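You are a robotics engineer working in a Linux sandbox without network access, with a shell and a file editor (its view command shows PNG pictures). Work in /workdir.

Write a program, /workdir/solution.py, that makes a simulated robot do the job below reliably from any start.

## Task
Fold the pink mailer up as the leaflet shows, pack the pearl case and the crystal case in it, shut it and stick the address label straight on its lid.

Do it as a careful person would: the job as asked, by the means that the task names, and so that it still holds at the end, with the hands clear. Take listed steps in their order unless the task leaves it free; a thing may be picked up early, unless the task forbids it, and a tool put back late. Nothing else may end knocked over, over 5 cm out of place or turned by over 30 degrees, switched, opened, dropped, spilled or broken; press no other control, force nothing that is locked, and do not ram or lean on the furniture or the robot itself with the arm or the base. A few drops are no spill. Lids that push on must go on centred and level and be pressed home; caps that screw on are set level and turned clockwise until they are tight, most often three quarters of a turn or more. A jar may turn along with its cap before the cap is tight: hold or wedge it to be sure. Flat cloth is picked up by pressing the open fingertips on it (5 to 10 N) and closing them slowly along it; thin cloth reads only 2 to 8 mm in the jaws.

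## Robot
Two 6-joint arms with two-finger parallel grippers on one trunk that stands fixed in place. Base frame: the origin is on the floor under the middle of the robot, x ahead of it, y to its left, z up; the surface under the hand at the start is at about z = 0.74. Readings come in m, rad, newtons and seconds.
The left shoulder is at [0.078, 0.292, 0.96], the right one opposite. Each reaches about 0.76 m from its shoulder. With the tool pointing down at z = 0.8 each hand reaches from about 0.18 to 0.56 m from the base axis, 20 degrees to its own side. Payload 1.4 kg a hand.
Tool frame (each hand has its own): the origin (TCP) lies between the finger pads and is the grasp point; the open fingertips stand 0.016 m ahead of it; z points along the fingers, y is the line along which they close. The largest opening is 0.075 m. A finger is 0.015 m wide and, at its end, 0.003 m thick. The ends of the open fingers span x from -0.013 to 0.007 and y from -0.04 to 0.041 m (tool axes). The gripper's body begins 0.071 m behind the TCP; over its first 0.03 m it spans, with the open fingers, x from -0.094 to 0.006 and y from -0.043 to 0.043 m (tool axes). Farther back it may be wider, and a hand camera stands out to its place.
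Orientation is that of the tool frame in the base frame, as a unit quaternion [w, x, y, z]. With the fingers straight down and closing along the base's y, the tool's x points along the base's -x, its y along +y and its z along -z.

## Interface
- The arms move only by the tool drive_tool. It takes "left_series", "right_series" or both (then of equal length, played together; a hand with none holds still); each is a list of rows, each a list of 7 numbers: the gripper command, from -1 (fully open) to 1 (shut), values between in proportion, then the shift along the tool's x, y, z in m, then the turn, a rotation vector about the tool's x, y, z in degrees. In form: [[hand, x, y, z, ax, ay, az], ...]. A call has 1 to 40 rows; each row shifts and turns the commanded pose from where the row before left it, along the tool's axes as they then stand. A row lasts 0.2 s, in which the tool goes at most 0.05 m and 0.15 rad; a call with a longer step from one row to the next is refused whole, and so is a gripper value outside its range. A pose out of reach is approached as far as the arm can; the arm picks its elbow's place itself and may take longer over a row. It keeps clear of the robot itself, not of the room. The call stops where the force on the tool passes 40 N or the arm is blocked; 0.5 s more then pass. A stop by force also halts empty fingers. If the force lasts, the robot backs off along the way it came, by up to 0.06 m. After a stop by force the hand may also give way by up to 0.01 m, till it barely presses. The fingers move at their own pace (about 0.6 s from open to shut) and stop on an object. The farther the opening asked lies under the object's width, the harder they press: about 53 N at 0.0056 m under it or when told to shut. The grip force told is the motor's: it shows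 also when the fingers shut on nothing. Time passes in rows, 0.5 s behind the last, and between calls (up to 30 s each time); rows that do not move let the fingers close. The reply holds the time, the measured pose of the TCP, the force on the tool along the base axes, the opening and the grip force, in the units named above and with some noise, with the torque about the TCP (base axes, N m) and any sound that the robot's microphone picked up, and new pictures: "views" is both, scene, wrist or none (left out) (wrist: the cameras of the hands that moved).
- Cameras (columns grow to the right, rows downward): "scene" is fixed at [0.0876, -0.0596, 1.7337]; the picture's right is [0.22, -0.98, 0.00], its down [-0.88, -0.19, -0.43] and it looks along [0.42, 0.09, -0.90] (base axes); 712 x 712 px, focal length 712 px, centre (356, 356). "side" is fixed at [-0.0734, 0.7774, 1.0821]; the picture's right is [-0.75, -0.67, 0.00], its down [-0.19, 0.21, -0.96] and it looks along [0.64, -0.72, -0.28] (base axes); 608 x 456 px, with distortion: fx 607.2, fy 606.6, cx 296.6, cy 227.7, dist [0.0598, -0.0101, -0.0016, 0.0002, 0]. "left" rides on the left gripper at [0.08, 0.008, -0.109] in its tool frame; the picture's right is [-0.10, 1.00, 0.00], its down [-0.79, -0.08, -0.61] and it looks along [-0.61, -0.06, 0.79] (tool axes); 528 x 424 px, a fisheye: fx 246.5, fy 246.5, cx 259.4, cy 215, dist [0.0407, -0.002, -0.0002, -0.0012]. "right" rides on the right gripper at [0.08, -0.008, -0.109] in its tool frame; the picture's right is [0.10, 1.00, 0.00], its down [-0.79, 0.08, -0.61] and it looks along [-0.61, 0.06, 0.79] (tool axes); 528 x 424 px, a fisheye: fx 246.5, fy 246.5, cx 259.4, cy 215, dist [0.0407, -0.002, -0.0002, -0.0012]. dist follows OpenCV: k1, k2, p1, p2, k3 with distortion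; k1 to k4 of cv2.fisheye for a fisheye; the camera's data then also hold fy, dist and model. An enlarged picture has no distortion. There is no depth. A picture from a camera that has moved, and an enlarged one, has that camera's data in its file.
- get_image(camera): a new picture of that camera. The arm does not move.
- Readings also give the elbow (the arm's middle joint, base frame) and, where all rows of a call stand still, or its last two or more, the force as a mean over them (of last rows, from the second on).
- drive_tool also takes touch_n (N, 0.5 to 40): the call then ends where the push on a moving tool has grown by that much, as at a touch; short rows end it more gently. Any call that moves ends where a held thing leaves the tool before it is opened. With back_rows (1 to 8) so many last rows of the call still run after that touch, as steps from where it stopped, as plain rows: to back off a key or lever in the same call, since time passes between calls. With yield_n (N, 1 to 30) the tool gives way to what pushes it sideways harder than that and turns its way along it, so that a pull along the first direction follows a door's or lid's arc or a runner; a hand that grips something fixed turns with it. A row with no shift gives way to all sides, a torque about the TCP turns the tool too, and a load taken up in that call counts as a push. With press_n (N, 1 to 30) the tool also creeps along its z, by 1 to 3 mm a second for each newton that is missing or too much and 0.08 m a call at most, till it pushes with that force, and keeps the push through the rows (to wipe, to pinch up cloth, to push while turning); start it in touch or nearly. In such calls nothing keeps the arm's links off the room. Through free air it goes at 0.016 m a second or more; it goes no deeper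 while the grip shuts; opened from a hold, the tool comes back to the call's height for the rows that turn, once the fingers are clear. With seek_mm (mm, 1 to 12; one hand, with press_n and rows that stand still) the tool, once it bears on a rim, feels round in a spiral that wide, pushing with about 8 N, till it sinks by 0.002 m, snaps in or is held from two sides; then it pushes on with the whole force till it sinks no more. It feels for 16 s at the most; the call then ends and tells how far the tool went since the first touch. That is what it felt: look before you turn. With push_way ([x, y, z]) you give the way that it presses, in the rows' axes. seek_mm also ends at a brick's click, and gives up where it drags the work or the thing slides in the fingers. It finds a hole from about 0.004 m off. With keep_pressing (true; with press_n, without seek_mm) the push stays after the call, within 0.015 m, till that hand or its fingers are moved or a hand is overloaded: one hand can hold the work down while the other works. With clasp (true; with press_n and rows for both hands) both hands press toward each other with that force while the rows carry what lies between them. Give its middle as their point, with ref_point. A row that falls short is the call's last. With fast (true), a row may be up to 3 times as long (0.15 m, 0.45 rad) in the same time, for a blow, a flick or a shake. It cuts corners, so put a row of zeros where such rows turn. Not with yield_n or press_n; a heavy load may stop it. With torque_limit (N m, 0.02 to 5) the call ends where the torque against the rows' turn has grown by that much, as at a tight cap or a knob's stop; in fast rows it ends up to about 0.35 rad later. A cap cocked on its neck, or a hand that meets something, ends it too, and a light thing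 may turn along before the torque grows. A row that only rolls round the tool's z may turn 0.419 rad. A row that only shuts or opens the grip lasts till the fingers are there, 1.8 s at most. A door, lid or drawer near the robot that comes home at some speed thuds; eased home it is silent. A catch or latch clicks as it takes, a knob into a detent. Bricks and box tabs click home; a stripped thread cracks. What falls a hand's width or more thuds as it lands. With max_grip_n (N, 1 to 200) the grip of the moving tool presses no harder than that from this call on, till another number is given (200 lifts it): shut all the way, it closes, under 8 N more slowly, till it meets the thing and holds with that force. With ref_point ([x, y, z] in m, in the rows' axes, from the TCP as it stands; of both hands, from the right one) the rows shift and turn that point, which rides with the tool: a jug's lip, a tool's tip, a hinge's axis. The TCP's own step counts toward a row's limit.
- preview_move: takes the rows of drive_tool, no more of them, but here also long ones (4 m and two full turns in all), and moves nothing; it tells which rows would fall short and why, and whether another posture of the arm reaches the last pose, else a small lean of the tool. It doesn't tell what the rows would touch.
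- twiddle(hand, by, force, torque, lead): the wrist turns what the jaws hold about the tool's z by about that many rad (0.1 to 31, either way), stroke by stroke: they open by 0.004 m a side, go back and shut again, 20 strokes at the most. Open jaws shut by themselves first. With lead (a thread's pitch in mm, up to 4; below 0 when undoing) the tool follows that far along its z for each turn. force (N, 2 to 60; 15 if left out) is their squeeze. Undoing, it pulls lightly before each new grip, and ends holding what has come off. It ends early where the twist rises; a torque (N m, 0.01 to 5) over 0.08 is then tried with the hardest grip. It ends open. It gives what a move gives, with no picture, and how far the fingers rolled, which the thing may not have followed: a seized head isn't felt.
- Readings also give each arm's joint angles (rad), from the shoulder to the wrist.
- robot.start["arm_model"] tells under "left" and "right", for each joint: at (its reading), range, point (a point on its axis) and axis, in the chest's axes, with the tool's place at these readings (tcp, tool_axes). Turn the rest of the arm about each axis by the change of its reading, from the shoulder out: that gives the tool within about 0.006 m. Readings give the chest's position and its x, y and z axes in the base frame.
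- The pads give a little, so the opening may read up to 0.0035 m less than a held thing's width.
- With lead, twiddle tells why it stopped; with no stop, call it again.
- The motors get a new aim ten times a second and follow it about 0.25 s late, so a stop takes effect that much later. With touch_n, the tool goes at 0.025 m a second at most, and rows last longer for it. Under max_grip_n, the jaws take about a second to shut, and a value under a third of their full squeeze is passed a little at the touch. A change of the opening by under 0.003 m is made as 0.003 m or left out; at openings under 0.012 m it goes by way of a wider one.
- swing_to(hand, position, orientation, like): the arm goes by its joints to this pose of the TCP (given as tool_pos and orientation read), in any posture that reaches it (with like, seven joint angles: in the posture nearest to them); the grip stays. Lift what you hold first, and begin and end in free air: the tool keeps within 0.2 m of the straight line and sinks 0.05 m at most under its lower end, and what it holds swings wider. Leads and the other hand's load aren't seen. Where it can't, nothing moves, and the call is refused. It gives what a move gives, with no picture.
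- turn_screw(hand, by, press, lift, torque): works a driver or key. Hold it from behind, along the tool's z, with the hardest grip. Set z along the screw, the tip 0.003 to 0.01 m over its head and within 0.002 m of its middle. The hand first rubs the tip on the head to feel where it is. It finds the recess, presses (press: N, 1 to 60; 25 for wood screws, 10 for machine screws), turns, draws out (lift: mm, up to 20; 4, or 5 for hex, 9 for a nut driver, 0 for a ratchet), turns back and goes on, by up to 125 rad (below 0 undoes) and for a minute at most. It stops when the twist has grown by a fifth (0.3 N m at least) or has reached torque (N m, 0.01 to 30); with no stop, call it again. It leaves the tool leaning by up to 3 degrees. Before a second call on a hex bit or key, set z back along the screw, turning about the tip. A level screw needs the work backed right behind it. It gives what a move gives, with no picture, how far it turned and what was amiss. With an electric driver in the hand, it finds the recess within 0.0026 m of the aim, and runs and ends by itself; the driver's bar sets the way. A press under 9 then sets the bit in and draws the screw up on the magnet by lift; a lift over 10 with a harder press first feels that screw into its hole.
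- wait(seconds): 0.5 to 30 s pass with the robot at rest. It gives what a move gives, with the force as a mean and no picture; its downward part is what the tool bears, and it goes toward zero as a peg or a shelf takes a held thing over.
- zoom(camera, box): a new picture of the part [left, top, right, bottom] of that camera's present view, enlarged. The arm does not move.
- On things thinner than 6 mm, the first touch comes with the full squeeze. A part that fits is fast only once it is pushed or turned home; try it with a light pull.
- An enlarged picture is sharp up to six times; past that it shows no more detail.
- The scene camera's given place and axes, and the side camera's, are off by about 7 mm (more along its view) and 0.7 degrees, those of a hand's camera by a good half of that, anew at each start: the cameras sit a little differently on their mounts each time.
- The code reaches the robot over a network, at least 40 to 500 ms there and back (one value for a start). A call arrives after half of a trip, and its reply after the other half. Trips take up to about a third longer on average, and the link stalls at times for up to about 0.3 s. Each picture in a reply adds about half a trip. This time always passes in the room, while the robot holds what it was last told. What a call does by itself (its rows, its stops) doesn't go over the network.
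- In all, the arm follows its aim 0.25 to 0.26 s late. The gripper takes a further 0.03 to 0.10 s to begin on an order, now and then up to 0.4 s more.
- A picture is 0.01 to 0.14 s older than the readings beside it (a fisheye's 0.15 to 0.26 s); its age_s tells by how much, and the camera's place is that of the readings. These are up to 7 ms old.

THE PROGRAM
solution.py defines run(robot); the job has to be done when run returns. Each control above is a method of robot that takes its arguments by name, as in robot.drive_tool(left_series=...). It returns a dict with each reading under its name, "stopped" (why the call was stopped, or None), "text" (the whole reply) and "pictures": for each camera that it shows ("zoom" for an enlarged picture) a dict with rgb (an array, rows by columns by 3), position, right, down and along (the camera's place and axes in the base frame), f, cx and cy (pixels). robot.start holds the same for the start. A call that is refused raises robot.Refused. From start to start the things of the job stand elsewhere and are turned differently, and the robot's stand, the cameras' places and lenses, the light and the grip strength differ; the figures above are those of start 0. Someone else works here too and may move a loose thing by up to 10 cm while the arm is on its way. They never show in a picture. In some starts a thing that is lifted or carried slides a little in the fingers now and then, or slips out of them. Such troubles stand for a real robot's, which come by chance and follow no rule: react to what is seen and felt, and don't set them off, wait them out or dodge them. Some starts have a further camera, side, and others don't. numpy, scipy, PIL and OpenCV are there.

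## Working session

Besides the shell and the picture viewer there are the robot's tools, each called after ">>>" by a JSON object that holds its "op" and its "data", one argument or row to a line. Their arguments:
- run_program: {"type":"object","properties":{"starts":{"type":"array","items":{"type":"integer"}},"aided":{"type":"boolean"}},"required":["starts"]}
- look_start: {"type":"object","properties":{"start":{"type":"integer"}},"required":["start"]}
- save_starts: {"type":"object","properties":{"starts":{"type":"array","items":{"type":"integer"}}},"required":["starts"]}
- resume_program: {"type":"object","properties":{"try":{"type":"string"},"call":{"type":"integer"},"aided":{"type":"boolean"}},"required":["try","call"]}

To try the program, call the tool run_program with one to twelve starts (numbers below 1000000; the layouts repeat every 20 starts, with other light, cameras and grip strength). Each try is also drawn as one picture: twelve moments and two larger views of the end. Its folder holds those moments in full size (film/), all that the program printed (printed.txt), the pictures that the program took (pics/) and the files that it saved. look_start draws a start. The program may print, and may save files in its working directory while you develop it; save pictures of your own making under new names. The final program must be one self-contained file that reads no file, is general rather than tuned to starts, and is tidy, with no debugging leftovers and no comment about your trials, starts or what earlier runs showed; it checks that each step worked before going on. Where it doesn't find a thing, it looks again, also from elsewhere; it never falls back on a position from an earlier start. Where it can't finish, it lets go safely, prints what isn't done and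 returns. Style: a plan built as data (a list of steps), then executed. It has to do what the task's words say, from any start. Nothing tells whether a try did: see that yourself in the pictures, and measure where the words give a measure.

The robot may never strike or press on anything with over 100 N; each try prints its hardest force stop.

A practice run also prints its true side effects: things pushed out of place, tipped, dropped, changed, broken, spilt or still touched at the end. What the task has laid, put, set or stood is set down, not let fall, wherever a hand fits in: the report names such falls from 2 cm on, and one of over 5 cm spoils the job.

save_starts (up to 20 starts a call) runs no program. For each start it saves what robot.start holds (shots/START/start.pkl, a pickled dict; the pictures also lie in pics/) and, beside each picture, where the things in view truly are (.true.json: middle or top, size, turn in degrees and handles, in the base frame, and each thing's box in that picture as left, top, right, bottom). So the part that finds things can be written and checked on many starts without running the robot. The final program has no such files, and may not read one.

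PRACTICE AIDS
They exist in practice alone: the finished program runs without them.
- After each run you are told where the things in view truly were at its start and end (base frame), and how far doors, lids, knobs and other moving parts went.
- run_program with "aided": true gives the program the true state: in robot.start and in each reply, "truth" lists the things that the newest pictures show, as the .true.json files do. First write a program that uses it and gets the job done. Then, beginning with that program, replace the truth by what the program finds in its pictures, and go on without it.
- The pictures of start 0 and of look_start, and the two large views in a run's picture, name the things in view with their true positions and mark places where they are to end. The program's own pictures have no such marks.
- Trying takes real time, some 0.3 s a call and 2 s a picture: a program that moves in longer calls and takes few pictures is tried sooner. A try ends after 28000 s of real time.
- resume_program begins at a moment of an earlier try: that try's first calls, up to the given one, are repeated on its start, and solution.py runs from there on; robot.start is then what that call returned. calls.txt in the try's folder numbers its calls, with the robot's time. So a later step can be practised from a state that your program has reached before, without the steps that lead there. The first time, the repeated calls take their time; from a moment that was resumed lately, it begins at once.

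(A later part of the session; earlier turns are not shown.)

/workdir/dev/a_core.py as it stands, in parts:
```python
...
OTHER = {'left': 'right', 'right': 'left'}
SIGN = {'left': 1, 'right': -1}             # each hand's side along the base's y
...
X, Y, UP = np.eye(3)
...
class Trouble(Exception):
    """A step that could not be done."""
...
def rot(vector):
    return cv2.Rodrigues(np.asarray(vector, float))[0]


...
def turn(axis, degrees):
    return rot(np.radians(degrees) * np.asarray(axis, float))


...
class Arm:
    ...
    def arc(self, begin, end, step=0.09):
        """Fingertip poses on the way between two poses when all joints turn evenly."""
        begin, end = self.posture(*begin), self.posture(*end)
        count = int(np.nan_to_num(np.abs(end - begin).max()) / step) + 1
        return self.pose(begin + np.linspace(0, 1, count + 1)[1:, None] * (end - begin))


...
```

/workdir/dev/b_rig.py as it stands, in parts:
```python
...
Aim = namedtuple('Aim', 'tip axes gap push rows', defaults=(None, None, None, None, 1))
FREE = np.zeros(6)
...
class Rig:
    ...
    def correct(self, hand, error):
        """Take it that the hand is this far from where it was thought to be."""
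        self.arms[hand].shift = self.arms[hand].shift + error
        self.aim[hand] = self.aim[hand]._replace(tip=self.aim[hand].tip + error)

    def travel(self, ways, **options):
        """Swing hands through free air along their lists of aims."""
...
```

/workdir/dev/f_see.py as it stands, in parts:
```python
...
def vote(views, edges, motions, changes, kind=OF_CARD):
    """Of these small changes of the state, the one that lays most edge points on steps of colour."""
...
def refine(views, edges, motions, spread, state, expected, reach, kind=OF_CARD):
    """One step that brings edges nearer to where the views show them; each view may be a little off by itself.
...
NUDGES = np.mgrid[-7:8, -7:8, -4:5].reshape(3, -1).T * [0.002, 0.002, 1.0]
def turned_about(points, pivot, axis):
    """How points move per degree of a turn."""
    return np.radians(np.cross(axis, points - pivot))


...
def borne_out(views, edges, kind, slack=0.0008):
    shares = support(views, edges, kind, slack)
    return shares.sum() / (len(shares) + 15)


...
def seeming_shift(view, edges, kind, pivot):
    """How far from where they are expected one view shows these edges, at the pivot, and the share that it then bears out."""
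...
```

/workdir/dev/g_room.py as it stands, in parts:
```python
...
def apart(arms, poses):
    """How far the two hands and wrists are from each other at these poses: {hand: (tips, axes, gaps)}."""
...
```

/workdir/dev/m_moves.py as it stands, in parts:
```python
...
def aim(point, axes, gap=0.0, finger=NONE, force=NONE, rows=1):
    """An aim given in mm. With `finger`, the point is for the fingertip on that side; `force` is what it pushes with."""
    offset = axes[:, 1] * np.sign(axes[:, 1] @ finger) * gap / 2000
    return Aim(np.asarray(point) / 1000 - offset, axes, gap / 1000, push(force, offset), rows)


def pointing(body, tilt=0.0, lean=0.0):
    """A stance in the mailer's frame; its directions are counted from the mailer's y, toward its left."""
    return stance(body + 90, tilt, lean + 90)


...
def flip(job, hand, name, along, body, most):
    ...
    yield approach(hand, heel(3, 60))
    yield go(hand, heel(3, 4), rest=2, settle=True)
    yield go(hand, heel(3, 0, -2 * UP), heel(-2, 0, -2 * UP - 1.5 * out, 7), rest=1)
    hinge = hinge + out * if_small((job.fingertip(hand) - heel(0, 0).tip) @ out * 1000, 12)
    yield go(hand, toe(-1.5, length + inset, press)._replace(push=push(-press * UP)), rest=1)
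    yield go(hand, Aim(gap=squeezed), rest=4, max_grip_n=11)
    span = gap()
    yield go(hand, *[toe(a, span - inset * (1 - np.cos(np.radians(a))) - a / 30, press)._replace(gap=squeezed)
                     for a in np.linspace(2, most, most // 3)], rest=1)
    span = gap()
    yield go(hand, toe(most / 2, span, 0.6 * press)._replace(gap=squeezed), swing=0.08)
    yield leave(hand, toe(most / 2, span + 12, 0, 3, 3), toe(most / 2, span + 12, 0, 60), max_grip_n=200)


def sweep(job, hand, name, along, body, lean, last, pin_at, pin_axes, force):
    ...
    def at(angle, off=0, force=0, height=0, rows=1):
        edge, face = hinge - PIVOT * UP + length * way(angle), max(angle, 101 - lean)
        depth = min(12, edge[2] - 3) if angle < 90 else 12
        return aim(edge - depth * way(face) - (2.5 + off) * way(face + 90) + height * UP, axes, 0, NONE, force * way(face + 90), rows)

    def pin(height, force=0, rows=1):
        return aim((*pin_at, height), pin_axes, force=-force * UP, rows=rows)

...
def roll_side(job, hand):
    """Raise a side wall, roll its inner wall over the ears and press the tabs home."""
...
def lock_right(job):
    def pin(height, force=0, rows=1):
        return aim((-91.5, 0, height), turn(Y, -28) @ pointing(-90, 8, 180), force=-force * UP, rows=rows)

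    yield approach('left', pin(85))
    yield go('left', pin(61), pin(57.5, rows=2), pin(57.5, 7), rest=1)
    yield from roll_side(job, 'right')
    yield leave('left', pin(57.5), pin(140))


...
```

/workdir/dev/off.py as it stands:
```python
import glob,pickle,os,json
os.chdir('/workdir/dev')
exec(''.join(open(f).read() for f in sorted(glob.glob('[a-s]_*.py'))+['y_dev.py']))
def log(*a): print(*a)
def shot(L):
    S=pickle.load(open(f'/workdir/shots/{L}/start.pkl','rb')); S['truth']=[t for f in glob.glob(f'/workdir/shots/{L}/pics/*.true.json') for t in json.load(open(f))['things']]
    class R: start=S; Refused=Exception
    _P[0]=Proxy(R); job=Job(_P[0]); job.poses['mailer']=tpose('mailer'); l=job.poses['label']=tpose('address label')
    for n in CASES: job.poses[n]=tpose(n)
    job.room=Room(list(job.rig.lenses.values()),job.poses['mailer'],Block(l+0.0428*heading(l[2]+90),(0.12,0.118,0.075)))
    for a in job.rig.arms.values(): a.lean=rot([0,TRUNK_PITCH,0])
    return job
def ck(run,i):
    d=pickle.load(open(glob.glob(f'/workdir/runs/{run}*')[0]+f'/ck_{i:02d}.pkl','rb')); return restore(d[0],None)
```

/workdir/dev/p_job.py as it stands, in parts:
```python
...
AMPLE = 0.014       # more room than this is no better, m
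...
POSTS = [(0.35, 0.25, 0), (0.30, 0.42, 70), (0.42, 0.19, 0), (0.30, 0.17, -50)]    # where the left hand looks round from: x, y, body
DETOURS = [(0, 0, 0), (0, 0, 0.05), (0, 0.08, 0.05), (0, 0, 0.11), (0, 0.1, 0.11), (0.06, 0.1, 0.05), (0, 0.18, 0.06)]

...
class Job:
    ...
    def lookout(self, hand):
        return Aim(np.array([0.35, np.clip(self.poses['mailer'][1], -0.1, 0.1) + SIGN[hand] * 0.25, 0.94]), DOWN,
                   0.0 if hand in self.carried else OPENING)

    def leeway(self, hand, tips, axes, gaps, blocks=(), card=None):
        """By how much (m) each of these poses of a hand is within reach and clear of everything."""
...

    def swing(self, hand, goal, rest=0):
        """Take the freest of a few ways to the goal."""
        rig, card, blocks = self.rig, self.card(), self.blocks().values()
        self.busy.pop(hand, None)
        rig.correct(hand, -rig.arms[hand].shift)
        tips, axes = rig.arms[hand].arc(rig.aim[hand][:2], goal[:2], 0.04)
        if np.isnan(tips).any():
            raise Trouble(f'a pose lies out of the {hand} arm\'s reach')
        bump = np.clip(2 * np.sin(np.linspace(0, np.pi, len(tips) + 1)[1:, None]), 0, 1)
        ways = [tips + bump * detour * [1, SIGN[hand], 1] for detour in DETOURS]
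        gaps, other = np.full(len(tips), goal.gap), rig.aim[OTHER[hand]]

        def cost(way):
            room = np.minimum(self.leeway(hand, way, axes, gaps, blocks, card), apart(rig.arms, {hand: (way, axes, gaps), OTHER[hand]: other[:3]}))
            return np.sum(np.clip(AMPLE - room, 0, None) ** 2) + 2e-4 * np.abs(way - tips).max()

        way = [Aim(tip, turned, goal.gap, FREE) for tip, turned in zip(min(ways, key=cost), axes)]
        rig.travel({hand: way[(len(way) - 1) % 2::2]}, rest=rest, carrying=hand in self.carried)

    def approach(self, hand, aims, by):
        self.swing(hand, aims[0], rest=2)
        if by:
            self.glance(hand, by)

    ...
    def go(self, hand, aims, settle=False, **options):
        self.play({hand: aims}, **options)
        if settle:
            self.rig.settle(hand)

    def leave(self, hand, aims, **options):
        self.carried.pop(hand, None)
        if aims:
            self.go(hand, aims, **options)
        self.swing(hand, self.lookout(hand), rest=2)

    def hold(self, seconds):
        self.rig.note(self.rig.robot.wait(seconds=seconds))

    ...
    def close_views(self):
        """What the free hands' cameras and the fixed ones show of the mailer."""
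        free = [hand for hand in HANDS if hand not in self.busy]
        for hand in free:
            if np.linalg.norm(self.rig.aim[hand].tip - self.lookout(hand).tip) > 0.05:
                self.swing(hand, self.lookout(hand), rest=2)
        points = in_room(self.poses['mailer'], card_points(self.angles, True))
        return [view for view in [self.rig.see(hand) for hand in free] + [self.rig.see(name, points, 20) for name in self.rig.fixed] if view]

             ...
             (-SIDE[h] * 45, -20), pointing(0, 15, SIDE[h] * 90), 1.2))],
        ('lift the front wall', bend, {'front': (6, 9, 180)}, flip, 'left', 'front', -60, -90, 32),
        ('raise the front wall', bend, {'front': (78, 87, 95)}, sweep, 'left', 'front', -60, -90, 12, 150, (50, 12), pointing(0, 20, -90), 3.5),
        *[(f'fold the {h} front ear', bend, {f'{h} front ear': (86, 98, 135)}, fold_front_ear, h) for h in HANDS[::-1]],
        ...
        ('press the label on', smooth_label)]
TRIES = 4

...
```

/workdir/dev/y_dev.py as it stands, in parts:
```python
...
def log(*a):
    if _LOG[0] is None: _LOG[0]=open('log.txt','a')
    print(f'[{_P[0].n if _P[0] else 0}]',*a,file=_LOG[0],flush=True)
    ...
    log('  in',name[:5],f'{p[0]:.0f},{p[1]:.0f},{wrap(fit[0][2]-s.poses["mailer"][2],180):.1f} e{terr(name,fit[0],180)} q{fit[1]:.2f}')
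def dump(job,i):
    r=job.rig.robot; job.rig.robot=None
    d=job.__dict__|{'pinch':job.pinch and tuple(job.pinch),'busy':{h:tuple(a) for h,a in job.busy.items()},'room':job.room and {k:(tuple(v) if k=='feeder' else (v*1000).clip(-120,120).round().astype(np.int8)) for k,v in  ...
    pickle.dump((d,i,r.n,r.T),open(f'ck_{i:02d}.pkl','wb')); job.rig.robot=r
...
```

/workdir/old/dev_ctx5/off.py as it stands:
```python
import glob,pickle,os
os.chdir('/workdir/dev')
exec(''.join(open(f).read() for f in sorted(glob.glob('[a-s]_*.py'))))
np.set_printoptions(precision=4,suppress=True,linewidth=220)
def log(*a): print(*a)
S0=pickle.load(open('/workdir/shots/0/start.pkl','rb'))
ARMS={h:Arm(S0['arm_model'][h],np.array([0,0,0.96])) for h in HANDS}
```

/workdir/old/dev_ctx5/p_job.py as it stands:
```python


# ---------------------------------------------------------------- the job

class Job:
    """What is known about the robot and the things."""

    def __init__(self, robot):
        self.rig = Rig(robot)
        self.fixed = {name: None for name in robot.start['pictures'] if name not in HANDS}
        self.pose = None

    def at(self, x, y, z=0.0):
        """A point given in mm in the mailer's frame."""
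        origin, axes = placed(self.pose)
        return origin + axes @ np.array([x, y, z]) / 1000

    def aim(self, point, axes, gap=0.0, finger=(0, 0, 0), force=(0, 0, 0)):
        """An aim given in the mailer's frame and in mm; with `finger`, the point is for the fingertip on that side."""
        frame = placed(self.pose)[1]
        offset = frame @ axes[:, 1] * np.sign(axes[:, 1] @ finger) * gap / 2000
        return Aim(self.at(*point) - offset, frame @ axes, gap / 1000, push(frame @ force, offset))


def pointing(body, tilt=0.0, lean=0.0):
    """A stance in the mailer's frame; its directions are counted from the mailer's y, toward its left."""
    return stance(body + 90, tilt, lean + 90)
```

```bash
cd /workdir/dev; cat f_see.py; cat t1.py
```

```text
# ---------------------------------------------------------------- colours

WOOD = np.array([0.105, 0.087])


class Colours:
    """What each pixel of a view looks like, with the camera's colour cast taken out."""

    def __init__(self, rgb):
        red, green, blue = np.moveaxis(cv2.GaussianBlur(rgb.astype(np.float32), (0, 0), 0.8), -1, 0)
        self.light = (red + green + blue) / 3
        tint = np.stack([red - green, green - blue], -1) / (3 * self.light + 15)[..., None]
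        table = (np.abs(tint - WOOD) < 0.04).all(-1) & (self.light > 40)
        if table.mean() > 0.02:
            tint -= np.median(tint[table], 0) - WOOD
        self.red, self.yellow = tint[..., 0], tint[..., 1]
        self.wood = ramp(self.red, 0.05, 0.08) * ramp(self.yellow, 0.035, 0.065) * ramp(self.light, 15, 35)
        self.pink = ramp(self.red, 0.045, 0.075) * (1 - ramp(self.yellow, 0.025, 0.06)) * ramp(self.light, 18, 35)
        self.ground = np.minimum(self.wood + self.pink, 1)
        self.anything = np.ones_like(self.ground)
        self.usual = np.median(self.light[table]) if table.any() else 100.0
        self.look = np.stack([np.log(self.light + 12), 4 * self.red, 6 * self.yellow], -1)

    @cached_property
    def white(self):
        return ramp(self.light / self.usual, 1.15, 1.4) * (1 - ramp(np.hypot(self.red, self.yellow), 0.04, 0.07))

    @cached_property
    def dark(self):
        return (1 - ramp(self.light / self.usual, 0.9, 1.2)) * (1 - ramp(np.hypot(self.red, self.yellow), 0.05, 0.08))

    @cached_property
    def blue(self):
        return ramp(-self.yellow, 0.04, 0.09) * (1 - ramp(self.red, 0.0, 0.04))

    @cached_property
    def green(self):
        return ramp(-self.red, 0.04, 0.1) * ramp(self.yellow, -0.01, 0.03)


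def ramp(values, low, high):
    return np.clip((values - low) / (high - low), 0, 1).astype(np.float32)


# ---------------------------------------------------------------- fitting models to edges

Edges = namedtuple('Edges', 'points along inward part')
OF_CARD, OF_BLOCK, OF_LABEL = ('pink', 'anything'), ('anything', 'ground'), ('white', 'anything')   # what lies inside and outside an edge


def border(outline, step, margin=1.5):
    """Points along a flat polygon's sides, with the directions along them and into it."""
    outline = np.array(outline, float)
    hand = np.sign(cv2.contourArea(outline.astype(np.float32), True))
    rows = []
    for a, b in zip(outline, np.roll(outline, -1, 0)):
        length, way = np.linalg.norm(b - a), np.r_[unit(b - a), 0]
        count = int((length - 2 * margin) / step + 0.7)
        rows += [(np.r_[a, 0] + way * (length / 2 + step * (i - (count - 1) / 2)), way, hand * np.cross(UP, way)) for i in range(count)]
    return [np.array(column) for column in zip(*rows)]


def steps_across(view, edges, offsets, kind):
    """How plain a step of colour there is at each offset (px) outward of edge points, and how the offset grows as they move."""
    pixels = view.project(edges.points)
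    moves = np.stack([view.project(edges.points + 1e-4 * axis) - pixels for axis in np.eye(3)], 1) / 1e-4
    tangent, inward = (np.einsum('nk,nkj->nj', way, moves) for way in (edges.along, edges.inward))
    normal = unit(np.c_[-tangent[:, 1], tangent[:, 0]])
    normal = normal[:, None] * -np.sign((inward * normal).sum(1))[:, None, None]
    lines, colours = pixels[:, None] + offsets[:, None] * normal, view.colours
    merit = np.linalg.norm(view.sample(colours.look, lines - 1.3 * normal) - view.sample(colours.look, lines + 1.3 * normal), axis=-1) / 0.12
    for name, side in zip(kind, (-2.3, 2.3)):
        merit *= view.sample(getattr(colours, name), lines + side * normal)
    return merit * view.inside(pixels, 8)[:, None], (moves * normal).sum(-1)


def support(views, edges, kind=OF_CARD, slack=0.0008):
    """For each edge point that no arm hides, between 0 and 1, how well its view bears it out."""
    shares = [np.zeros(0)]
    for view, seen in zip(views, edges):
        if len(seen.part):
            merit, _ = steps_across(view, seen, np.linspace(-1, 1, 3) * slack * view.scale(seen.points), kind)
            pixels = view.project(seen.points[:, None] + seen.inward[:, None] * [[0.003], [-0.003]])
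            free = view.sample(view.colours.white if kind == OF_LABEL else view.colours.ground, pixels).max(1) > 0.5
            shares.append(ramp(merit.max(1), 0.6, 2)[free])
    return np.concatenate(shares)


def vote(views, edges, motions, changes, kind=OF_CARD):
    """Of these small changes of the state, the one that lays most edge points on steps of colour."""
    votes = np.zeros(len(changes))
    for view, seen in zip(views, edges):
        if len(seen.part):
            stride = max(1.0, 0.001 * view.scale(seen.points))
            merit, slope = steps_across(view, seen, np.arange(-24, 25) * stride, kind)
            offsets = np.einsum('nk,njk->nj', slope, motions(seen)[:, :changes.shape[1]]) @ changes.T / stride
            merit = cv2.blur(ramp(merit, 0.6, 2), (3, 1))
            votes += np.take_along_axis(merit, np.clip(offsets.round().astype(int) + 24, 0, 48), 1).sum(0)
    return changes[np.argmax(votes)] * votes.any()


def refine(views, edges, motions, spread, state, expected, reach, kind=OF_CARD):
    """One step that brings edges nearer to where the views show them; each view may be a little off by itself.

    `motions(edges)` tells how their points move with each value of the state.
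    """
    rows, misses = [np.zeros((0, len(state) + 3 * len(views)))], [np.zeros(0)]
    for i, (view, seen) in enumerate(zip(views, edges)):
        if len(seen.part):
            scale, line = view.scale(seen.points), np.linspace(-1, 1, 21)
            merit, slope = steps_across(view, seen, line * (reach * scale + 1), kind)
            miss, good = peaks(np.sqrt(merit) * (1 - 0.4 * line ** 2), line * (reach * scale + 1))
            own = np.zeros((len(miss), 3 * len(views)))
            own[:, 3 * i:3 * i + 3] = slope * view.doubt
            noise = np.hypot(0.6, scale * max(0.0005, reach / 4))
            rows.append(np.c_[np.einsum('nk,njk->nj', slope, motions(seen)) * spread, own][good] / noise)
            misses.append(miss[good] / noise)
    pull = np.r_[(expected - state) / spread, np.zeros(3 * len(views))]
    change, _ = robust_step(np.vstack(rows), np.concatenate(misses), 1.0, 4 * np.eye(len(pull)), 4 * pull)
    return state + change[:len(state)] * spread


NUDGES = np.mgrid[-7:8, -7:8, -4:5].reshape(3, -1).T * [0.002, 0.002, 1.0]


def turned_about(points, pivot, axis):
    """How points move per degree of a turn."""
    return np.radians(np.cross(axis, points - pivot))


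def sliding(points, pose):
    """How the points of a thing on the table move with its x, y and turn."""
    return np.stack(np.broadcast_arrays(X, Y, turned_about(points, placed(pose)[0], UP)), 1)


# ---------------------------------------------------------------- the folded mailer in pictures

CREASES = list(PANELS)[1:]


def carriers(name):
    """The creases that a panel turns with."""
    return [] if name == 'base' else carriers(PANELS[name][0]) + [name]


CARRIED = np.array([[crease in carriers(name) for crease in CREASES] for name in PANELS])
CONVEX = [ConvexHull(outline).equations for *_, outline in PANELS.values()]


def trace_panels():
    """The borders of all panels and slots on the flat blank (mm), and for each point the crease that it lies on, or -1."""
    parts = [(i, border(outline, 4.0)) for i, (*_, outline) in enumerate(PANELS.values())]
    parts += [(0, (points, along, -inward)) for points, along, inward in (border(1000 * slot, 4.0) for slot in SLOTS)]
    rim = Edges(*(np.vstack([part[k] for _, part in parts]) for k in range(3)), np.concatenate([[i] * len(part[0]) for i, part in parts]))
    creases = np.full(len(rim.part), -1)
    for i, (name, (parent, point, way, outline)) in list(enumerate(PANELS.items()))[1:]:
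        across = np.array([-way[1], way[0]])
        ends = [at for at in outline if abs((np.array(at) - point) @ way) < 0.5] @ across
        on = (np.abs((rim.points[:, :2] - point) @ way) < 0.5) & (np.abs(rim.points[:, :2] @ across - ends.mean()) < np.ptp(ends) / 2)
        creases[on & np.isin(rim.part, [i, list(PANELS).index(parent)])] = i - 1
    return rim, creases


RIM, ON_CREASE = trace_panels()


def folded(state):
    """Each panel's turn and shift (mm) in the base frame, for a state: the mailer's pose and then its creases' angles."""
    origin, axes = placed(state[:3])
    turns, shifts = map(np.array, zip(*fold(dict(zip(CREASES, state[3:]))).values()))
    return axes @ turns, shifts @ axes.T + 1000 * origin


def card_edges(views, state, panels=None):
    """For each view, the borders of those faces of the panels that it can see."""
    turns, shifts = folded(state)
    plain = np.r_[np.abs(state[3:]), 90][ON_CREASE] > 35
    rim = Edges(*(column[plain if panels is None else plain & panels[RIM.part]] for column in RIM))
    points, along, inward = (np.einsum('nij,nj->ni', turns[rim.part], column) for column in rim[:3])
    normal = turns[rim.part, :, 2]
    points += shifts[rim.part] + PIVOT * normal
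    edges = []
    for view in views:
        eye = 1000 * view.position
        facing = (unit(eye - points) * normal).sum(1)
        face = points + PIVOT * np.sign(facing)[:, None] * normal
        free = (np.abs(facing) > 0.12) & (face[:, 2] > 1000 * TABLE - 1) & ((face - eye) @ view.axes[:, 2] > 20)
        local = (np.vstack([face + 2 * inward, eye]) - shifts[:, None]) @ turns
        share = (PIVOT - local[:, :-1, 2]) / (local[:, -1:, 2] - local[:, :-1, 2] + 1e-9)
        hits = local[:, :-1, :2] + share[..., None] * (local[:, -1:, :2] - local[:, :-1, :2])
        for i, sides in enumerate(CONVEX):
            free &= (share[i] < 0) | (share[i] > 1) | (rim.part == i) | ((hits[i] @ sides[:, :2].T + sides[:, 2]).max(1) > 0.5)
        edges.append(Edges(face[free] / 1000, along[free], inward[free], rim.part[free]))
    return edges


def card_motions(state):
    turns, shifts = folded(state)
    pivots = np.array([turns[i] @ (*PANELS[name][1], PIVOT) + shifts[i] for i, name in enumerate(CREASES, 1)]) / 1000
    axes = np.array([turns[i] @ np.cross((*PANELS[name][2], 0), UP) for i, name in enumerate(CREASES, 1)])
    return lambda edges: np.concatenate([sliding(edges.points, state[:3]),
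                                         turned_about(edges.points[:, None], pivots, axes) * CARRIED[edges.part, :, None]], 1)


def cover_score(views, points):
    """How well sets of points fall on pink rather than on the table."""
    total = 0
    for view in views:
        colours = view.colours
        total = total + view.sample(cv2.blur(0.5 * colours.pink - colours.wood, (3, 3)), view.project(points))
    return total / len(views)


def place_card(views, state, doubtful):
    """The pose near the given one at which the card, folded as it is, covers the pink best."""
    turns, shifts = folded(np.r_[0, 0, 0, state[3:]])
    part, flat = RIM.part[::5], (RIM.points + 2.5 * RIM.inward + PIVOT * UP)[::5]
    points = (np.einsum('nij,nj->ni', turns[part], flat) + shifts[part]) / 1000 - TABLE * UP
    weights = np.where(doubtful[part], 0.25, 1.0)
    pose, steps = state[:3], np.mgrid[-2:3, -2:3, -2:3].reshape(3, -1).T
    for size in (0.03, 0.02, 0.012, 0.007, 0.004, 0.002):
        poses = pose + steps * size * np.array([1, 1, 400])
        pose = poses[np.argmax(cover_score(views, in_room(poses, points)) @ weights / weights.sum()
                               - np.abs(poses - state[:3]) @ [0.15, 0.15, 0.0004])]
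    return pose


def pink_middle(views, pose, angles):
    """The pose that puts the card's middle where the views agree on most pink."""
    points = card_points(angles)
    spots = summits(density(views, 'pink', np.median(points[:, 2]), 0.15), 1)
    return pose + np.r_[spots[0] - in_room(pose, points).mean(0)[:2], 0] if len(spots) else pose


def search_crease(views, state, k, inertia):
    """The angle of one crease that the edges of its panels bear out best; the present one has this many points' start."""
    def merit(angle):
        trial = np.r_[state[:3 + k], angle, state[4 + k:]]
        borne = (support(views, card_edges(views, trial, CARRIED[:, k]), slack=0.0015) - 0.4).sum()
        return borne - min(abs(angle - state[3 + k]), 10) / 10 * inertia

    return max([state[3 + k], *(np.arange(-10, 100, 2.5) if CREASES[k] in ('back', 'lid') else range(0, 151, 5))], key=merit)


def find_card(views, pose, angles, bent=(), doubt=0.01):
    """The mailer's pose and creases near those expected, and the share of its edges that the views bear out."""
    state = np.r_[pose, [angles[name] for name in CREASES]]
    changed = np.isin(CREASES, list(bent))
    doubtful = CARRIED[:, changed].any(1)

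    def settle(state, reaches, panels=None):
        loose = changed | (np.abs(state[3:]) > 4)
        spread, expected = np.r_[doubt, doubt, 500 * doubt, np.where(changed, 8, np.where(loose, 4, 0.7))], state * np.r_[1, 1, 1, loose]
        for reach in reaches:
            state = refine(views, card_edges(views, state, panels), card_motions(state), spread, state, expected, reach)
        return state

    def start_from(pose):
        trial = np.r_[pose, state[3:]]
        trial[:3] += vote(views, card_edges(views, trial, ~doubtful), card_motions(trial), NUDGES)
        return settle(trial, (0.003, 0.002), ~doubtful)

    state = max([start_from(pose), start_from(place_card(views, state, doubtful))],
                key=lambda trial: (support(views, card_edges(views, trial, ~doubtful)) - 0.3).sum())
    for k in range(len(CREASES)):
        shares = support(views, card_edges(views, state, np.arange(len(PANELS)) == k + 1))
        if changed[k] or len(shares) > 15 and shares.mean() < 0.5:
            state[3 + k] = search_crease(views, state, k, 2 if changed[k] else 12)
    state = settle(state, (0.003, 0.002, 0.0012, 0.0012))
    shares = support(views, card_edges(views, state))
    return state[:3], dict(zip(CREASES, state[3:])), shares.sum() / (len(shares) + 40)


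# ---------------------------------------------------------------- the cases and the label in pictures

CASES = {'pearl case': (0.070, 0.042, 0.016), 'crystal case': (0.056, 0.046, 0.016)}
HUES = {'pearl case': 'blue', 'crystal case': 'green'}
LABEL = (0.06, 0.08)
FEEDER = (0.12, 0.118, 0.075)
FEEDER_BEHIND = 0.0428      # from the label's middle to the feeder's, along the label's y
LABEL_RIM = border(np.array([(-500, -500), (500, -500), (500, 500), (-500, 500)]) * LABEL, 3.0)


def block_edges(views, pose, size, foot=0.0):
    """For each view, the outline of an upright block against what is behind it."""
    (origin, axes), half, edges = placed(pose), np.array(size) / 2, []
    middle = origin + (foot + half[2]) * UP
    for view in views:
        eye, rows = (view.position - middle) @ axes, []
        for (along, a, b), i, j in product(permutations(range(3)), (-1, 1), (-1, 1)):
            if i * eye[a] > half[a] and j * eye[b] <= half[b]:
                ways = axes.T[[along, a, b]]
                rows += [(middle + [t, i * half[a], j * half[b]] @ ways, ways[0], -j * ways[2], 0)
                         for t in np.arange(0.004 - half[along], half[along] - 0.003, 0.003)]
        edges.append(Edges(*map(np.array, zip(*rows))))
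    return edges


def label_edges(views, pose, height):
    points, along, inward = LABEL_RIM
    axes = placed(pose)[1]
    return [Edges(in_room(pose, points / 1000 + height * UP), along @ axes.T, inward @ axes.T, np.zeros(len(points), int))] * len(views)


def feeder_pose(label):
    return label + FEEDER_BEHIND * heading(label[2] + 90)


def borne_out(views, edges, kind, slack=0.0008):
    shares = support(views, edges, kind, slack)
    return shares.sum() / (len(shares) + 15)


def fit_outline(views, outline, kind, pose):
    """The pose near the given one at which `outline(pose)` fits the views, and the share of it that they bear out."""
    def motions(edges):
        return sliding(edges.points, pose)

    pose = pose + vote(views, outline(pose), motions, NUDGES * [1, 1, 2.5], kind)
    for reach in (0.003, 0.002, 0.001):
        pose = refine(views, outline(pose), motions, np.array([0.01, 0.01, 8]), pose, pose, reach, kind)
    return pose, borne_out(views, outline(pose), kind)


def seeming_shift(view, edges, kind, pivot):
    """How far from where they are expected one view shows these edges, at the pivot, and the share that it then bears out."""
    def shifted(state):
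        return [edges._replace(points=pivot + (edges.points - pivot) @ turn(UP, state[2]).T + state[[0, 1, 3]])]

    def motions(seen):
        return np.stack(np.broadcast_arrays(X, Y, turned_about(seen.points, pivot, UP), UP), 1)

    view.doubt, state = 0.0, np.zeros(4)
    if borne_out([view], [edges], kind, 0.002) < 0.5:
        state[:3] = vote([view], [edges], motions, NUDGES, kind)
    for reach in (0.003, 0.002, 0.0012):
        state = refine([view], shifted(state), motions, np.array([0.003, 0.003, 1.0, 0.0015]), state, 0 * state, reach, kind)
    return state[[0, 1, 3]], borne_out([view], shifted(state), kind)


def density(views, hue, height, width):
    """A map of how much of a colour the views show round each place at this height."""
    cells = 2 * int(width / CELL / 2) + 1
    return sum(cv2.blur(view.from_above(getattr(view.colours, hue), height), (cells, cells)) for view in views)


def summits(chart, count):
    """The highest places of a map that lie apart from each other."""
    tops = (chart >= cv2.dilate(chart, np.ones((13, 13), np.uint8))) & (chart > 0.15 * chart.max() + 0.02)
    return GRID[tops][np.argsort(-chart[tops])[:count], :2]


def fit_case(views, name, pose, floor=0.0):
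    return fit_outline(views, lambda pose: block_edges(views, pose, CASES[name], floor), OF_BLOCK, pose)


def find_case(views, name):
    """Where a case is on the table, and how well the views bear that out."""
    spots = summits(density(views, HUES[name], 0.011, 0.05) * ramp(density(views, 'ground', 0, 0.15), 0.3, 1), 3)
    return max([fit_case(views, name, np.r_[spot, angle]) for spot in spots for angle in range(0, 180, 20)],
               key=lambda fit: fit[1], default=(None, 0))


def fit_label(views, pose, height=FEEDER[2]):
    return fit_outline(views, lambda pose: label_edges(views, pose, height), OF_LABEL, pose)


def find_label(views):
    """Where the label lies on its feeder, and how well the views bear both out."""
    spots = summits(density(views, 'white', FEEDER[2], 0.06) * density(views, 'dark', FEEDER[2], 0.15), 5)
    fits = [fit_label(views, np.r_[spot, angle]) for spot in spots for angle in range(0, 180, 20)]
    rated = [(pose + spin * UP, share, borne_out(views, block_edges(views, feeder_pose(pose + spin * UP), FEEDER), OF_BLOCK, 0.002))
             for pose, share in fits for spin in (0, 180) if share > 0.4]
    pose, share, feeder = max(rated, key=lambda fit: fit[1] + fit[2], default=(None, 0, 0))
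    return pose, min(share, feeder + 0.2)
exec(open('/workdir/dev/off.py').read()); exec(open('looks.py').read())
def shift6(view, edges, kind, pivot, spread):
    def shifted(state): return [edges._replace(points=pivot + (edges.points - pivot) @ rot(np.radians(state[[4,5,2]])).T + state[[0, 1, 3]])]
    def motions(seen): return np.stack(np.broadcast_arrays(X, Y, turned_about(seen.points, pivot, UP), UP, turned_about(seen.points, pivot, X),turned_about(seen.points, pivot, Y)), 1)
    view.doubt, state = 0.0, np.zeros(6)
    for reach in (0.004,0.003, 0.002, 0.0012): state = refine([view], shifted(state), motions, np.array(spread), state, 0 * state, reach, kind)
    return state, borne_out([view], shifted(state), kind)
for run in ('064_start1','064_start15'):
  for r in load(run):
    if r['kind']!='glance' or r['name']!='mailer' or r['step'] in(3,4,6,7,15): continue
    v=views_of(r)[0]; e=card_edges([v],np.r_[r['pose'],[r['angles'][c] for c in CREASES]])[0]; a=placed(r['pose'])[1]; out=[]
    for sp in ([.003,.003,1,1e-5,1e-4,1e-4],[.003,.003,1,.002,.5,.5],[.003,.003,1,.0004,.5,.5]):
        s,q=shift6(v,e,OF_CARD,r['tip'],sp); d=a.T@s[[0,1,3]]*1000; out.append(f'{d[0]:4.1f} {d[1]:4.1f} {d[2]:4.1f}'+(f' r{s[4]:4.1f} {s[5]:4.1f}' if sp[4]>.1 else '')+f' q{q:.2f}')
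    print(r['step'],v.name[0],' | '.join(out))
  break
```

```bash
cd /workdir/dev; cat > /tmp/e.py <<'EOF'
import sys; sys.path.insert(0,'/workdir/dev'); from ed import *
cut('f_see.py','def seeming_shift','def density','''def seeming_shift(view, edges, kind, pivot):
    """How far aside from where they are expected one view shows these edges, at the pivot, and the share that it then bears out."""
    def shifted(state):
        return [edges._replace(points=pivot + (edges.points - pivot) @ rot(np.radians(state[[4, 5, 2]])).T + state[[0, 1, 3]])]

    def motions(seen):
        about_x, about_y, about_z = (turned_about(seen.points, pivot, axis) for axis in np.eye(3))
        return np.stack(np.broadcast_arrays(X, Y, about_z, UP, about_x, about_y), 1)

    view.doubt, state = 0.0, np.zeros(6)
    if borne_out([view], [edges], kind, 0.002) < 0.5:
        state[:3] = vote([view], [edges], motions, NUDGES, kind)
    for reach in (0.004, 0.003, 0.002, 0.0012):
        state = refine([view], shifted(state), motions, np.array([0.003, 0.003, 1.0, 0.0004, 0.5, 0.5]), state, 0 * state, reach, kind)
    return np.r_[state[:2], 0], borne_out([view], shifted(state), kind)


''')
sub('m_moves.py','''                     for a in np.linspace(2, most, most // 3)], rest=1)
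''','''                     for a in np.linspace(2, most, most // 3)], rest=1)
    yield hold(5)
''',
'''        depth = min(12, edge[2] - 3) if angle < 90 else 12
''','''        depth = np.interp(angle, [35, 70], [min(length * way(first)[2], 12), 12])
''',
'''        return aim((-91.5, 0, height), turn(Y, -28) @ pointing(-90, 8, 180), force=-force * UP, rows=rows)

    yield approach('left', pin(85))
    yield go('left', pin(61), pin(57.5, rows=2), pin(57.5, 7), rest=1)
    yield from roll_side(job, 'right')
    yield leave('left', pin(57.5), pin(140))
''','''        return aim((-86, 0, 61.5 + height), turn(Y, -49) @ pointing(-90, 8, 180), force=-force * UP, rows=rows)

    yield approach('left', pin(30))
    yield go('left', pin(4), pin(0, rows=2), pin(0, 7), rest=1)
    yield from roll_side(job, 'right')
    yield leave('left', pin(0), pin(80))
''')
cut('p_job.py','    def swing(self','    def approach(self','''    def swing(self, hand, goal, rest=0):
        """Take the freest of many ways to the goal."""
        rig, card, blocks, other = self.rig, self.card(), self.blocks().values(), self.rig.aim[OTHER[hand]]
        self.busy.pop(hand, None)
        rig.correct(hand, -rig.arms[hand].shift)
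        tips, axes = rig.arms[hand].arc(rig.aim[hand][:2], goal[:2], 0.04)
        if np.isnan(tips).any():
            raise Trouble(f'a pose lies out of the {hand} arm\\'s reach')
        bump = np.sin(np.linspace(0, np.pi, len(tips) + 1)[1:, None])
        ways = np.array([tips + np.minimum(steep * bump, 1) * detour * [1, SIGN[hand], 1] for steep in (2, 1) for detour in DETOURS])
        turns = np.broadcast_to(axes, ways.shape + (3,))
        room = np.minimum(self.leeway(hand, ways, turns, goal.gap, blocks, card),
                          apart(rig.arms, {hand: (ways, turns, goal.gap), OTHER[hand]: other[:3]}) - 0.02)
        if hand in self.carried:
            room = np.minimum(room, card.query(ways, distance_upper_bound=0.08)[0] - 0.04)
        best = np.argmin((np.clip(AMPLE - room, 0, None) ** 2).sum(1) + 2e-4 * np.abs(ways - tips).max(1).sum(1))
        log_way(hand, room[best], best)
        way = [Aim(tip, turned, goal.gap, FREE) for tip, turned in zip(ways[best], axes)]
        rig.travel({hand: way[(len(way) - 1) % 2::2]}, rest=rest, carrying=hand in self.carried)

''')
sub('p_job.py','DETOURS = [(0, 0, 0), (0, 0, 0.05), (0, 0.08, 0.05), (0, 0, 0.11), (0, 0.1, 0.11), (0.06, 0.1, 0.05), (0, 0.18, 0.06)]',
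 'DETOURS = list(product((0, -0.07, -0.15, 0.06), (0, 0.08, 0.16), (0, 0.05, 0.11)))','TRIES = 4','TRIES = 5',
 "{'front': (6, 9, 180)}","{'front': (8, 11, 180)}")
sub('y_dev.py','def dump(job,i)','''def log_way(h,room,best):
    if room.min()<min(0.002,room[0]-0.002,room[-1]-0.002): log('  note way',h[0],f'{room.min()*1000:.0f} at {room.argmin()}/{len(room)} ends {room[0]*1000:.0f} {room[-1]*1000:.0f} b{best}')
def dump(job,i)''')
sub('dry',"elif '  stow ' in l","elif 'note way' in l: out.append(f'W{st}{w[3]}{w[4]}')\n        elif '  stow ' in l")
EOF
python3 /tmp/e.py; ./bld; time ./dry 15 1; grep -h apart /tmp/dry15/log.txt | cut -c1-150 | head -20
```

```text
built 117729
15 2:34,2,-90r14 3:30,0,-90r14 5:32,0,-90r14 6:30,0,-90r14 7:32,0,-90r14 8:34,0,-90r14 9:38,0,-90r14 P436,-1,35,0r 21:39,0,-72r14 38s ok
1 2:31,-2,-102r14 Sp 2:30,0,-90r14 2:30,0,-90r14 5:31,0,-84r14 8:34,-6,-90r14 Sc 8:34,0,-90r14 9:38,0,-90r14 P468,1,35,0r 23:37,0,-90r14 38s ok
[155]     . l R 69,7,-18 e 19,-5,-20 F 0.1,0.2,0.5 g0 | L -58,-14,22 e 2,4,-1 F 0.2,0.1,0.3 g0 apart 6 | box -19,-26,1 9 t0 
[212]     . l L -42,-57,95 e -0,-0,-0 F 0.2,0.1,0.3 g24 | R 98,15,6 e 9,-16,-15 F 0.1,0.2,0.5 g0 apart 19 | box -19,-26,1 9 t0 
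[231]     . l R 110,15,2 e 11,-19,-19 F 0.1,0.2,0.5 g0 | L -84,-18,38 e 1,-12,-11 F 0.2,0.1,0.3 g60 apart 27 | box -19,-26,1 9 t0 
[232]     . l R 110,15,2 e 11,-19,-19 F 0.1,0.2,0.5 g0 | L -84,-29,28 e 1,-23,-20 F 0.2,0.1,0.3 g60 apart 27 | box -19,-26,1 9 t0 
[233]     . l R 110,15,2 e 11,-19,-19 F 0.1,0.2,0.5 g0 | L -84,-38,21 e 1,-32,-26 F 0.2,0.1,0.3 g60 apart 27 | box -19,-26,1 9 t0 
[234]     . l R 110,15,2 e 11,-19,-19 F 0.1,0.2,0.5 g0 | L -84,-18,38 e 1,-12,-11 F 0.2,0.1,0.3 g60 apart 27 | box -19,-26,1 9 t0 
[235]     . l R 110,15,2 e 11,-19,-19 F 0.1,0.2,0.5 g0 | L -85,-18,38 e 1,-12,-11 F 0.2,0.1,0.3 g60 apart 27 | box -19,-26,1 9 t0 
[236]     . l R 110,15,2 e 11,-19,-19 F 0.1,0.2,0.5 g0 | L -85,-29,28 e 1,-23,-20 F 0.2,0.1,0.3 g60 apart 27 | box -19,-26,1 9 t0 
[237]     . l R 110,15,2 e 11,-19,-19 F 0.1,0.2,0.5 g0 | L -85,-39,21 e 1,-33,-27 F 0.2,0.1,0.3 g60 apart 27 | box -19,-26,1 9 t0 
[238]     . l R 110,15,2 e 11,-19,-19 F 0.1,0.2,0.5 g0 | L -85,-18,38 e 1,-12,-11 F 0.2,0.1,0.3 g60 apart 27 | box -19,-26,1 9 t0 
[239]     . l R 110,15,2 e 11,-19,-19 F 0.1,0.2,0.5 g0 | L -86,-19,38 e 0,-12,-11 F 0.2,0.1,0.3 g60 apart 28 | box -19,-26,1 9 t0 
[240]     . l R 110,15,2 e 11,-19,-19 F 0.1,0.2,0.5 g0 | L -86,-30,28 e 1,-24,-20 F 0.2,0.1,0.3 g60 apart 28 | box -19,-26,1 9 t0 
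[241]     . l R 110,15,2 e 11,-19,-19 F 0.1,0.2,0.5 g0 | L -86,-39,21 e 1,-33,-27 F 0.2,0.1,0.3 g60 apart 28 | box -19,-26,1 9 t0 
[242]     . l R 110,15,2 e 11,-19,-19 F 0.1,0.2,0.5 g0 | L -86,-19,38 e 0,-12,-11 F 0.2,0.1,0.3 g60 apart 28 | box -19,-26,1 9 t0 
[243]     . l R 110,15,2 e 11,-19,-19 F 0.1,0.2,0.5 g0 | L -87,-19,38 e 0,-13,-11 F 0.2,0.1,0.3 g60 apart 28 | box -19,-26,1 9 t0 
[244]     . l R 110,15,2 e 11,-19,-19 F 0.1,0.2,0.5 g0 | L -87,-30,28 e 0,-24,-20 F 0.2,0.1,0.3 g60 apart 28 | box -19,-26,1 9 t0 
[245]     . l R 110,15,2 e 11,-19,-19 F 0.1,0.2,0.5 g0 | L -87,-39,21 e 0,-33,-27 F 0.2,0.1,0.3 g60 apart 28 | box -19,-26,1 9 t0 
[246]     . l R 110,15,2 e 11,-19,-19 F 0.1,0.2,0.5 g0 | L -87,-19,38 e 0,-13,-11 F 0.2,0.1,0.3 g60 apart 28 | box -19,-26,1 9 t0 
[247]     . l R 110,15,2 e 11,-19,-19 F 0.1,0.2,0.5 g0 | L -88,-19,38 e 0,-13,-11 F 0.2,0.1,0.3 g60 apart 29 | box -19,-26,1 9 t0 
[248]     . l R 110,15,2 e 11,-19,-19 F 0.1,0.2,0.5 g0 | L -88,-30,28 e 0,-24,-20 F 0.2,0.1,0.3 g60 apart 29 | box -19,-26,1 9 t0 
real	1m16.591s
user	1m11.739s
sys	0m4.683s
```

```bash
cd /workdir/dev; sed -i 's/150, (50, 12), pointing(0, 20, -90), 3.5/150, (55, 0), pointing(0, 32, -90), 3.5/' p_job.py
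cat > ap <<'EOF'
#!/usr/bin/env python3
import sys,re
for f in sys.argv[1:]:
    d={}
    for l in open(f):
        if '=== step' in l: st=l.split()[3]
        m=re.search(r'apart (-?\d+)',l)
        if m: d[st]=min(d.get(st,99),int(m[1]))
    print(f,d)
EOF
chmod +x ap; ./bld; (./dry 15 & ./dry 1; wait); ./ap /tmp/dry{15,1}/log.txt
```

```text
built 117728
15 2:34,2,-90r14 3:30,0,-90r14 5:32,0,-90r14 6:30,0,-90r14 7:32,0,-90r14 8:34,0,-90r14 9:38,0,-90r14 P436,-1,35,0r 21:39,0,-72r14 36s ok
1 2:31,-2,-102r14 Sp 2:30,0,-90r14 2:30,0,-90r14 5:31,0,-84r14 8:34,-6,-90r14 Sc 8:34,0,-90r14 9:38,0,-90r14 P468,1,35,0r 23:37,0,-90r14 38s ok
/tmp/dry15/log.txt {'9': 27, '13': 19, '14': 29, '15': 5, '17': 20, '18': 20}
/tmp/dry1/log.txt {'9': 27, '13': 19, '14': 29, '15': 5, '17': 20, '18': 20, '22': 6}
```

```bash
cd /workdir/dev; grep -E "apart (5|6|19|20) |step (15|22)|pack" /tmp/dry1/log.txt | cut -c1-200 | head -24
```

```text
[244]     . l L -42,-57,95 e -0,-0,-0 F 0.8,-0.6,0.5 g24 | R 98,15,6 e 9,-16,-15 F 0.2,-0.6,0.1 g0 apart 19 | box 129,-19,1 -19 t0 
[342] === step 15 pack the crystal case cpu 30
[354]   pack crystal case [(0.014, Grip(hand='left', body=0, lean=35, width=np.float64(46.0)))]
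[363]     . l L 30,4,100 e -0,-0,-0 F 0.8,-0.6,0.5 g55 apart 5 | box 129,-19,1 -19 t0 
[367] === step 16 pack the pearl case cpu 31
[379]   pack pearl case [(0.014, Grip(hand='left', body=180, lean=35, width=np.float64(42.0)))]
[399]     . r L -45,53,128 e -0,-0,-0 F 0.8,-0.6,0.5 g0 | R 40,43,122 e 0,-0,-0 F 0.2,-0.6,0.1 g23 apart 20 | box 129,-19,1 -19 t0 
[413]     . l R 45,53,128 e 0,-0,-0 F 0.2,-0.6,0.1 g0 | L -40,43,122 e -0,-0,-0 F 0.8,-0.6,0.5 g23 apart 20 | box 129,-19,1 -19 t0 
[474] === step 22 lay the label on the lid cpu 36
[476]     . r R 20,-8,103 e 0,-0,-0 F 0.2,-0.6,0.1 g0 apart 6 | box 129,-19,1 -19 t0 
```

```bash
cd /workdir/dev; cat > /tmp/e.py <<'EOF'
import sys; sys.path.insert(0,'/workdir/dev'); from ed import *
sub('p_job.py','''    def approach(self, hand, aims, by):
''','''    def withdraw(self, hand):
        if hand not in self.busy and np.linalg.norm(self.rig.aim[hand].tip - self.lookout(hand).tip) > 0.05:
            self.swing(hand, self.lookout(hand), rest=2)

    def approach(self, hand, aims, by):
        self.withdraw(OTHER[hand])
''','''            if np.linalg.norm(self.rig.aim[hand].tip - self.lookout(hand).tip) > 0.05:
                self.swing(hand, self.lookout(hand), rest=2)
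        points''','''            self.withdraw(hand)
        points''')
EOF
python3 /tmp/e.py; grep -n "busy" p_job.py | cut -c1-170
```

```text
45:        self.busy = {}      # the hands that touch something, with their last aims in that thing's frame
88:                self.busy[hand] = completed(one, self.busy.get(hand, one))
95:        self.busy.pop(hand, None)
113:        if hand not in self.busy and np.linalg.norm(self.rig.aim[hand].tip - self.lookout(hand).tip) > 0.05:
151:        for hand in sorted(self.busy, key=lambda hand: self.rig.gap(hand), reverse=True):
178:        free = [hand for hand in HANDS if hand not in self.busy]
186:        free, views = [hand for hand in HANDS if hand not in self.busy], []
255:        aims = rehearse(moves, self.busy)
262:            if not self.busy and rating.max() < 0.6 * AMPLE:
273:            if crowding and not self.busy:
282:        if self.busy:
294:        (hand, grip), = self.busy.items()
342:        self.busy.update(dict.fromkeys(team))
```

```bash
cd /workdir/dev; cat > /tmp/e.py <<'EOF'
import sys; sys.path.insert(0,'/workdir/dev'); from ed import *
sub('p_job.py','''        self.busy.pop(hand, None)
        rig.correct''','''        rig.correct''','''            self.go(hand, aims, **options)
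        self.swing(''','''            self.go(hand, aims, **options)
        self.busy.pop(hand, None)
        self.swing(''')
EOF
python3 /tmp/e.py; ./bld; (./dry 15 & ./dry 1; wait); ./ap /tmp/dry{15,1}/log.txt; ./bld -r 064_start15 14
```

```text
built 117844
15 2:34,2,-90r14 3:30,0,-90r14 5:32,0,-90r14 6:30,0,-90r14 7:32,0,-90r14 8:34,0,-90r14 9:38,0,-90r14 P436,-1,35,0r 21:39,0,-72r14 36s ok
1 2:31,-2,-102r14 Sp 2:30,0,-90r14 2:30,0,-90r14 5:31,0,-84r14 8:34,-6,-90r14 Sc 8:34,0,-90r14 9:38,0,-90r14 P468,1,35,0r 23:37,0,-90r14 38s ok
/tmp/dry15/log.txt {'9': 27, '13': 19, '14': 29, '17': 20, '18': 20}
/tmp/dry1/log.txt {'9': 27, '13': 19, '14': 29, '17': 20, '18': 20, '22': 28}
resume: try 064_start15 call 462
built 142506
```

>>> {"op": "resume_program", "data": {
  "try": "064_start15",
  "call": 462,
  "aided": true
}}

```text
start 15: the program ran to its end; ended at 1511 s after 282 calls; force stops 0; side effects: none; picture: runs/065_start15/film.png
truly, at the start (base frame, m): pink mailer middle [0.354, 0.019, 0.741], turned -81.0 degrees; pearl case middle [0.572, 0.284, 0.748], turned 77.0 degrees; pink mailer inside top [0.358, 0.019, 0.742], turned -81.0 degrees; crystal case middle [0.456, 0.288, 0.748], turned 117.0 degrees; address label middle [0.562, -0.215, 0.815], turned -54.0 degrees; pink mailer right front ear middle [0.294, -0.104, 0.741], turned to -0.0 degrees (shut 90.0, open 0.0); pink mailer right outer wall middle [0.372, -0.1, 0.741], turned to -0.0 degrees (shut 90.0, open 0.0); pink mailer right wall top middle [0.377, -0.129, 0.741], turned to 0.0 degrees (shut 90.0, open 0.0); pink mailer right inner wall middle [0.382, -0.158, 0.741], turned to 0.0 degrees (shut 90.0, open 0.0); pink mailer front wall middle [0.276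, 0.006, 0.741], turned to 0.0 degrees (shut 90.0, open 0.0); pink mailer right back ear middle [0.448, -0.08, 0.741], turned to 0.0 degrees (shut 90.0, open 0.0); pink mailer back wall middle [0.433, 0.031, 0.741], turned to -0.0 degrees (shut 90.0, open 0.0); pink mailer left inner wall middle [0.327, 0.196, 0.741], turned to 0.0 degrees (shut 90.0, open 0.0); pink mailer left wall top middle [0.331, 0.166, 0.741], turned to 0.0 degrees (shut 90.0, open 0.0); pink mailer left outer wall middle [0.336, 0.137, 0.741], turned to -0.0 degrees (shut 90.0, open 0.0); pink mailer right lid wing middle [0.527, -0.058, 0.741], turned to 0.0 degrees (shut 90.0, open 0.0)
truly, at the end (base frame, m): pink mailer middle [0.349, -0.022, 0.741], turned -60.0 degrees; pearl case middle [0.572, 0.284, 0.748], turned 77.0 degrees; pink mailer inside top [0.352, -0.02, 0.742], turned -60.0 degrees; crystal case middle [0.456, 0.288, 0.748], turned 117.0 degrees; address label middle [0.562, -0.215, 0.815], turned -54.0 degrees; pink mailer left lid wing middle [0.345, 0.095, 0.848], turned to -1.2 degrees (shut 90.0, open 0.0); pink mailer right wall top middle [0.412, -0.13, 0.787], turned to 50.3 degrees (shut 90.0, open 0.0); pink mailer right inner wall middle [0.399, -0.106, 0.795], turned to 67.2 degrees (shut 90.0, open 0.0); pink mailer right lid wing middle [0.448, -0.082, 0.848], turned to -0.6 degrees (shut 90.0, open 0.0); pink mailer tuck flap middle [0.398, 0.007, 0.921], turned to 0.2 degrees (shut 90.0, open 0.0); pink mailer right front ear middle [0.368, -0.115, 0.768], turned to 88.1 degrees (shut 90.0, open 0.0); pink mailer left wall top middle [0.304, 0.056, 0.796], turned to 86.1 degrees (shut 90.0, open 0.0); pink mailer left back ear middle [0.33, 0.071, 0.767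], turned to 89.4 degrees (shut 90.0, open 0.0); pink mailer right outer wall middle [0.404, -0.116, 0.763], turned to 51.7 degrees (shut 90.0, open 0.0); pink mailer lid middle [0.396, 0.006, 0.847], turned to -0.7 degrees (shut 90.0, open 0.0); pink mailer left outer wall middle [0.302, 0.058, 0.769], turned to 89.5 degrees (shut 90.0, open 0.0)
truly, parts that move: pink mailer right front ear turns from 90 (shut) to 0 (open) degrees: -0 at the start, -13.3 to 164.3 on the way, 88.1 at the end; pink mailer right outer wall turns from 90 (shut) to 0 (open) degrees: -0 at the start, -0.2 to 90.6 on the way, 51.7 at the end; pink mailer right wall top turns from 90 (shut) to 0 (open) degrees: 0 at the start, -1.3 to 96.2 on the way, 50.3 at the end; pink mailer right inner wall turns from 90 (shut) to 0 (open) degrees: 0 at the start, 0 to 133.2 on the way, 67.2 at the end; pink mailer front wall turns from 90 (shut) to 0 (open) degrees: 0 at the start, 0 to 142.5 on the way, 87.5 at the end; pink mailer right back ear turns from 90 (shut) to 0 (open) degrees: 0 at the start, 0 to 159.7 on the way, 89 at the end; pink mailer back wall turns from 90 (shut) to 0 (open) degrees: -0 at the start, -0.3 to 89.6 on the way, 88.9 at the end; pink mailer left inner wall turns from 90 (shut) to 0 (open) degrees: 0 at the start, 0 to 130.2 on the way, 93.1 at the end
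```

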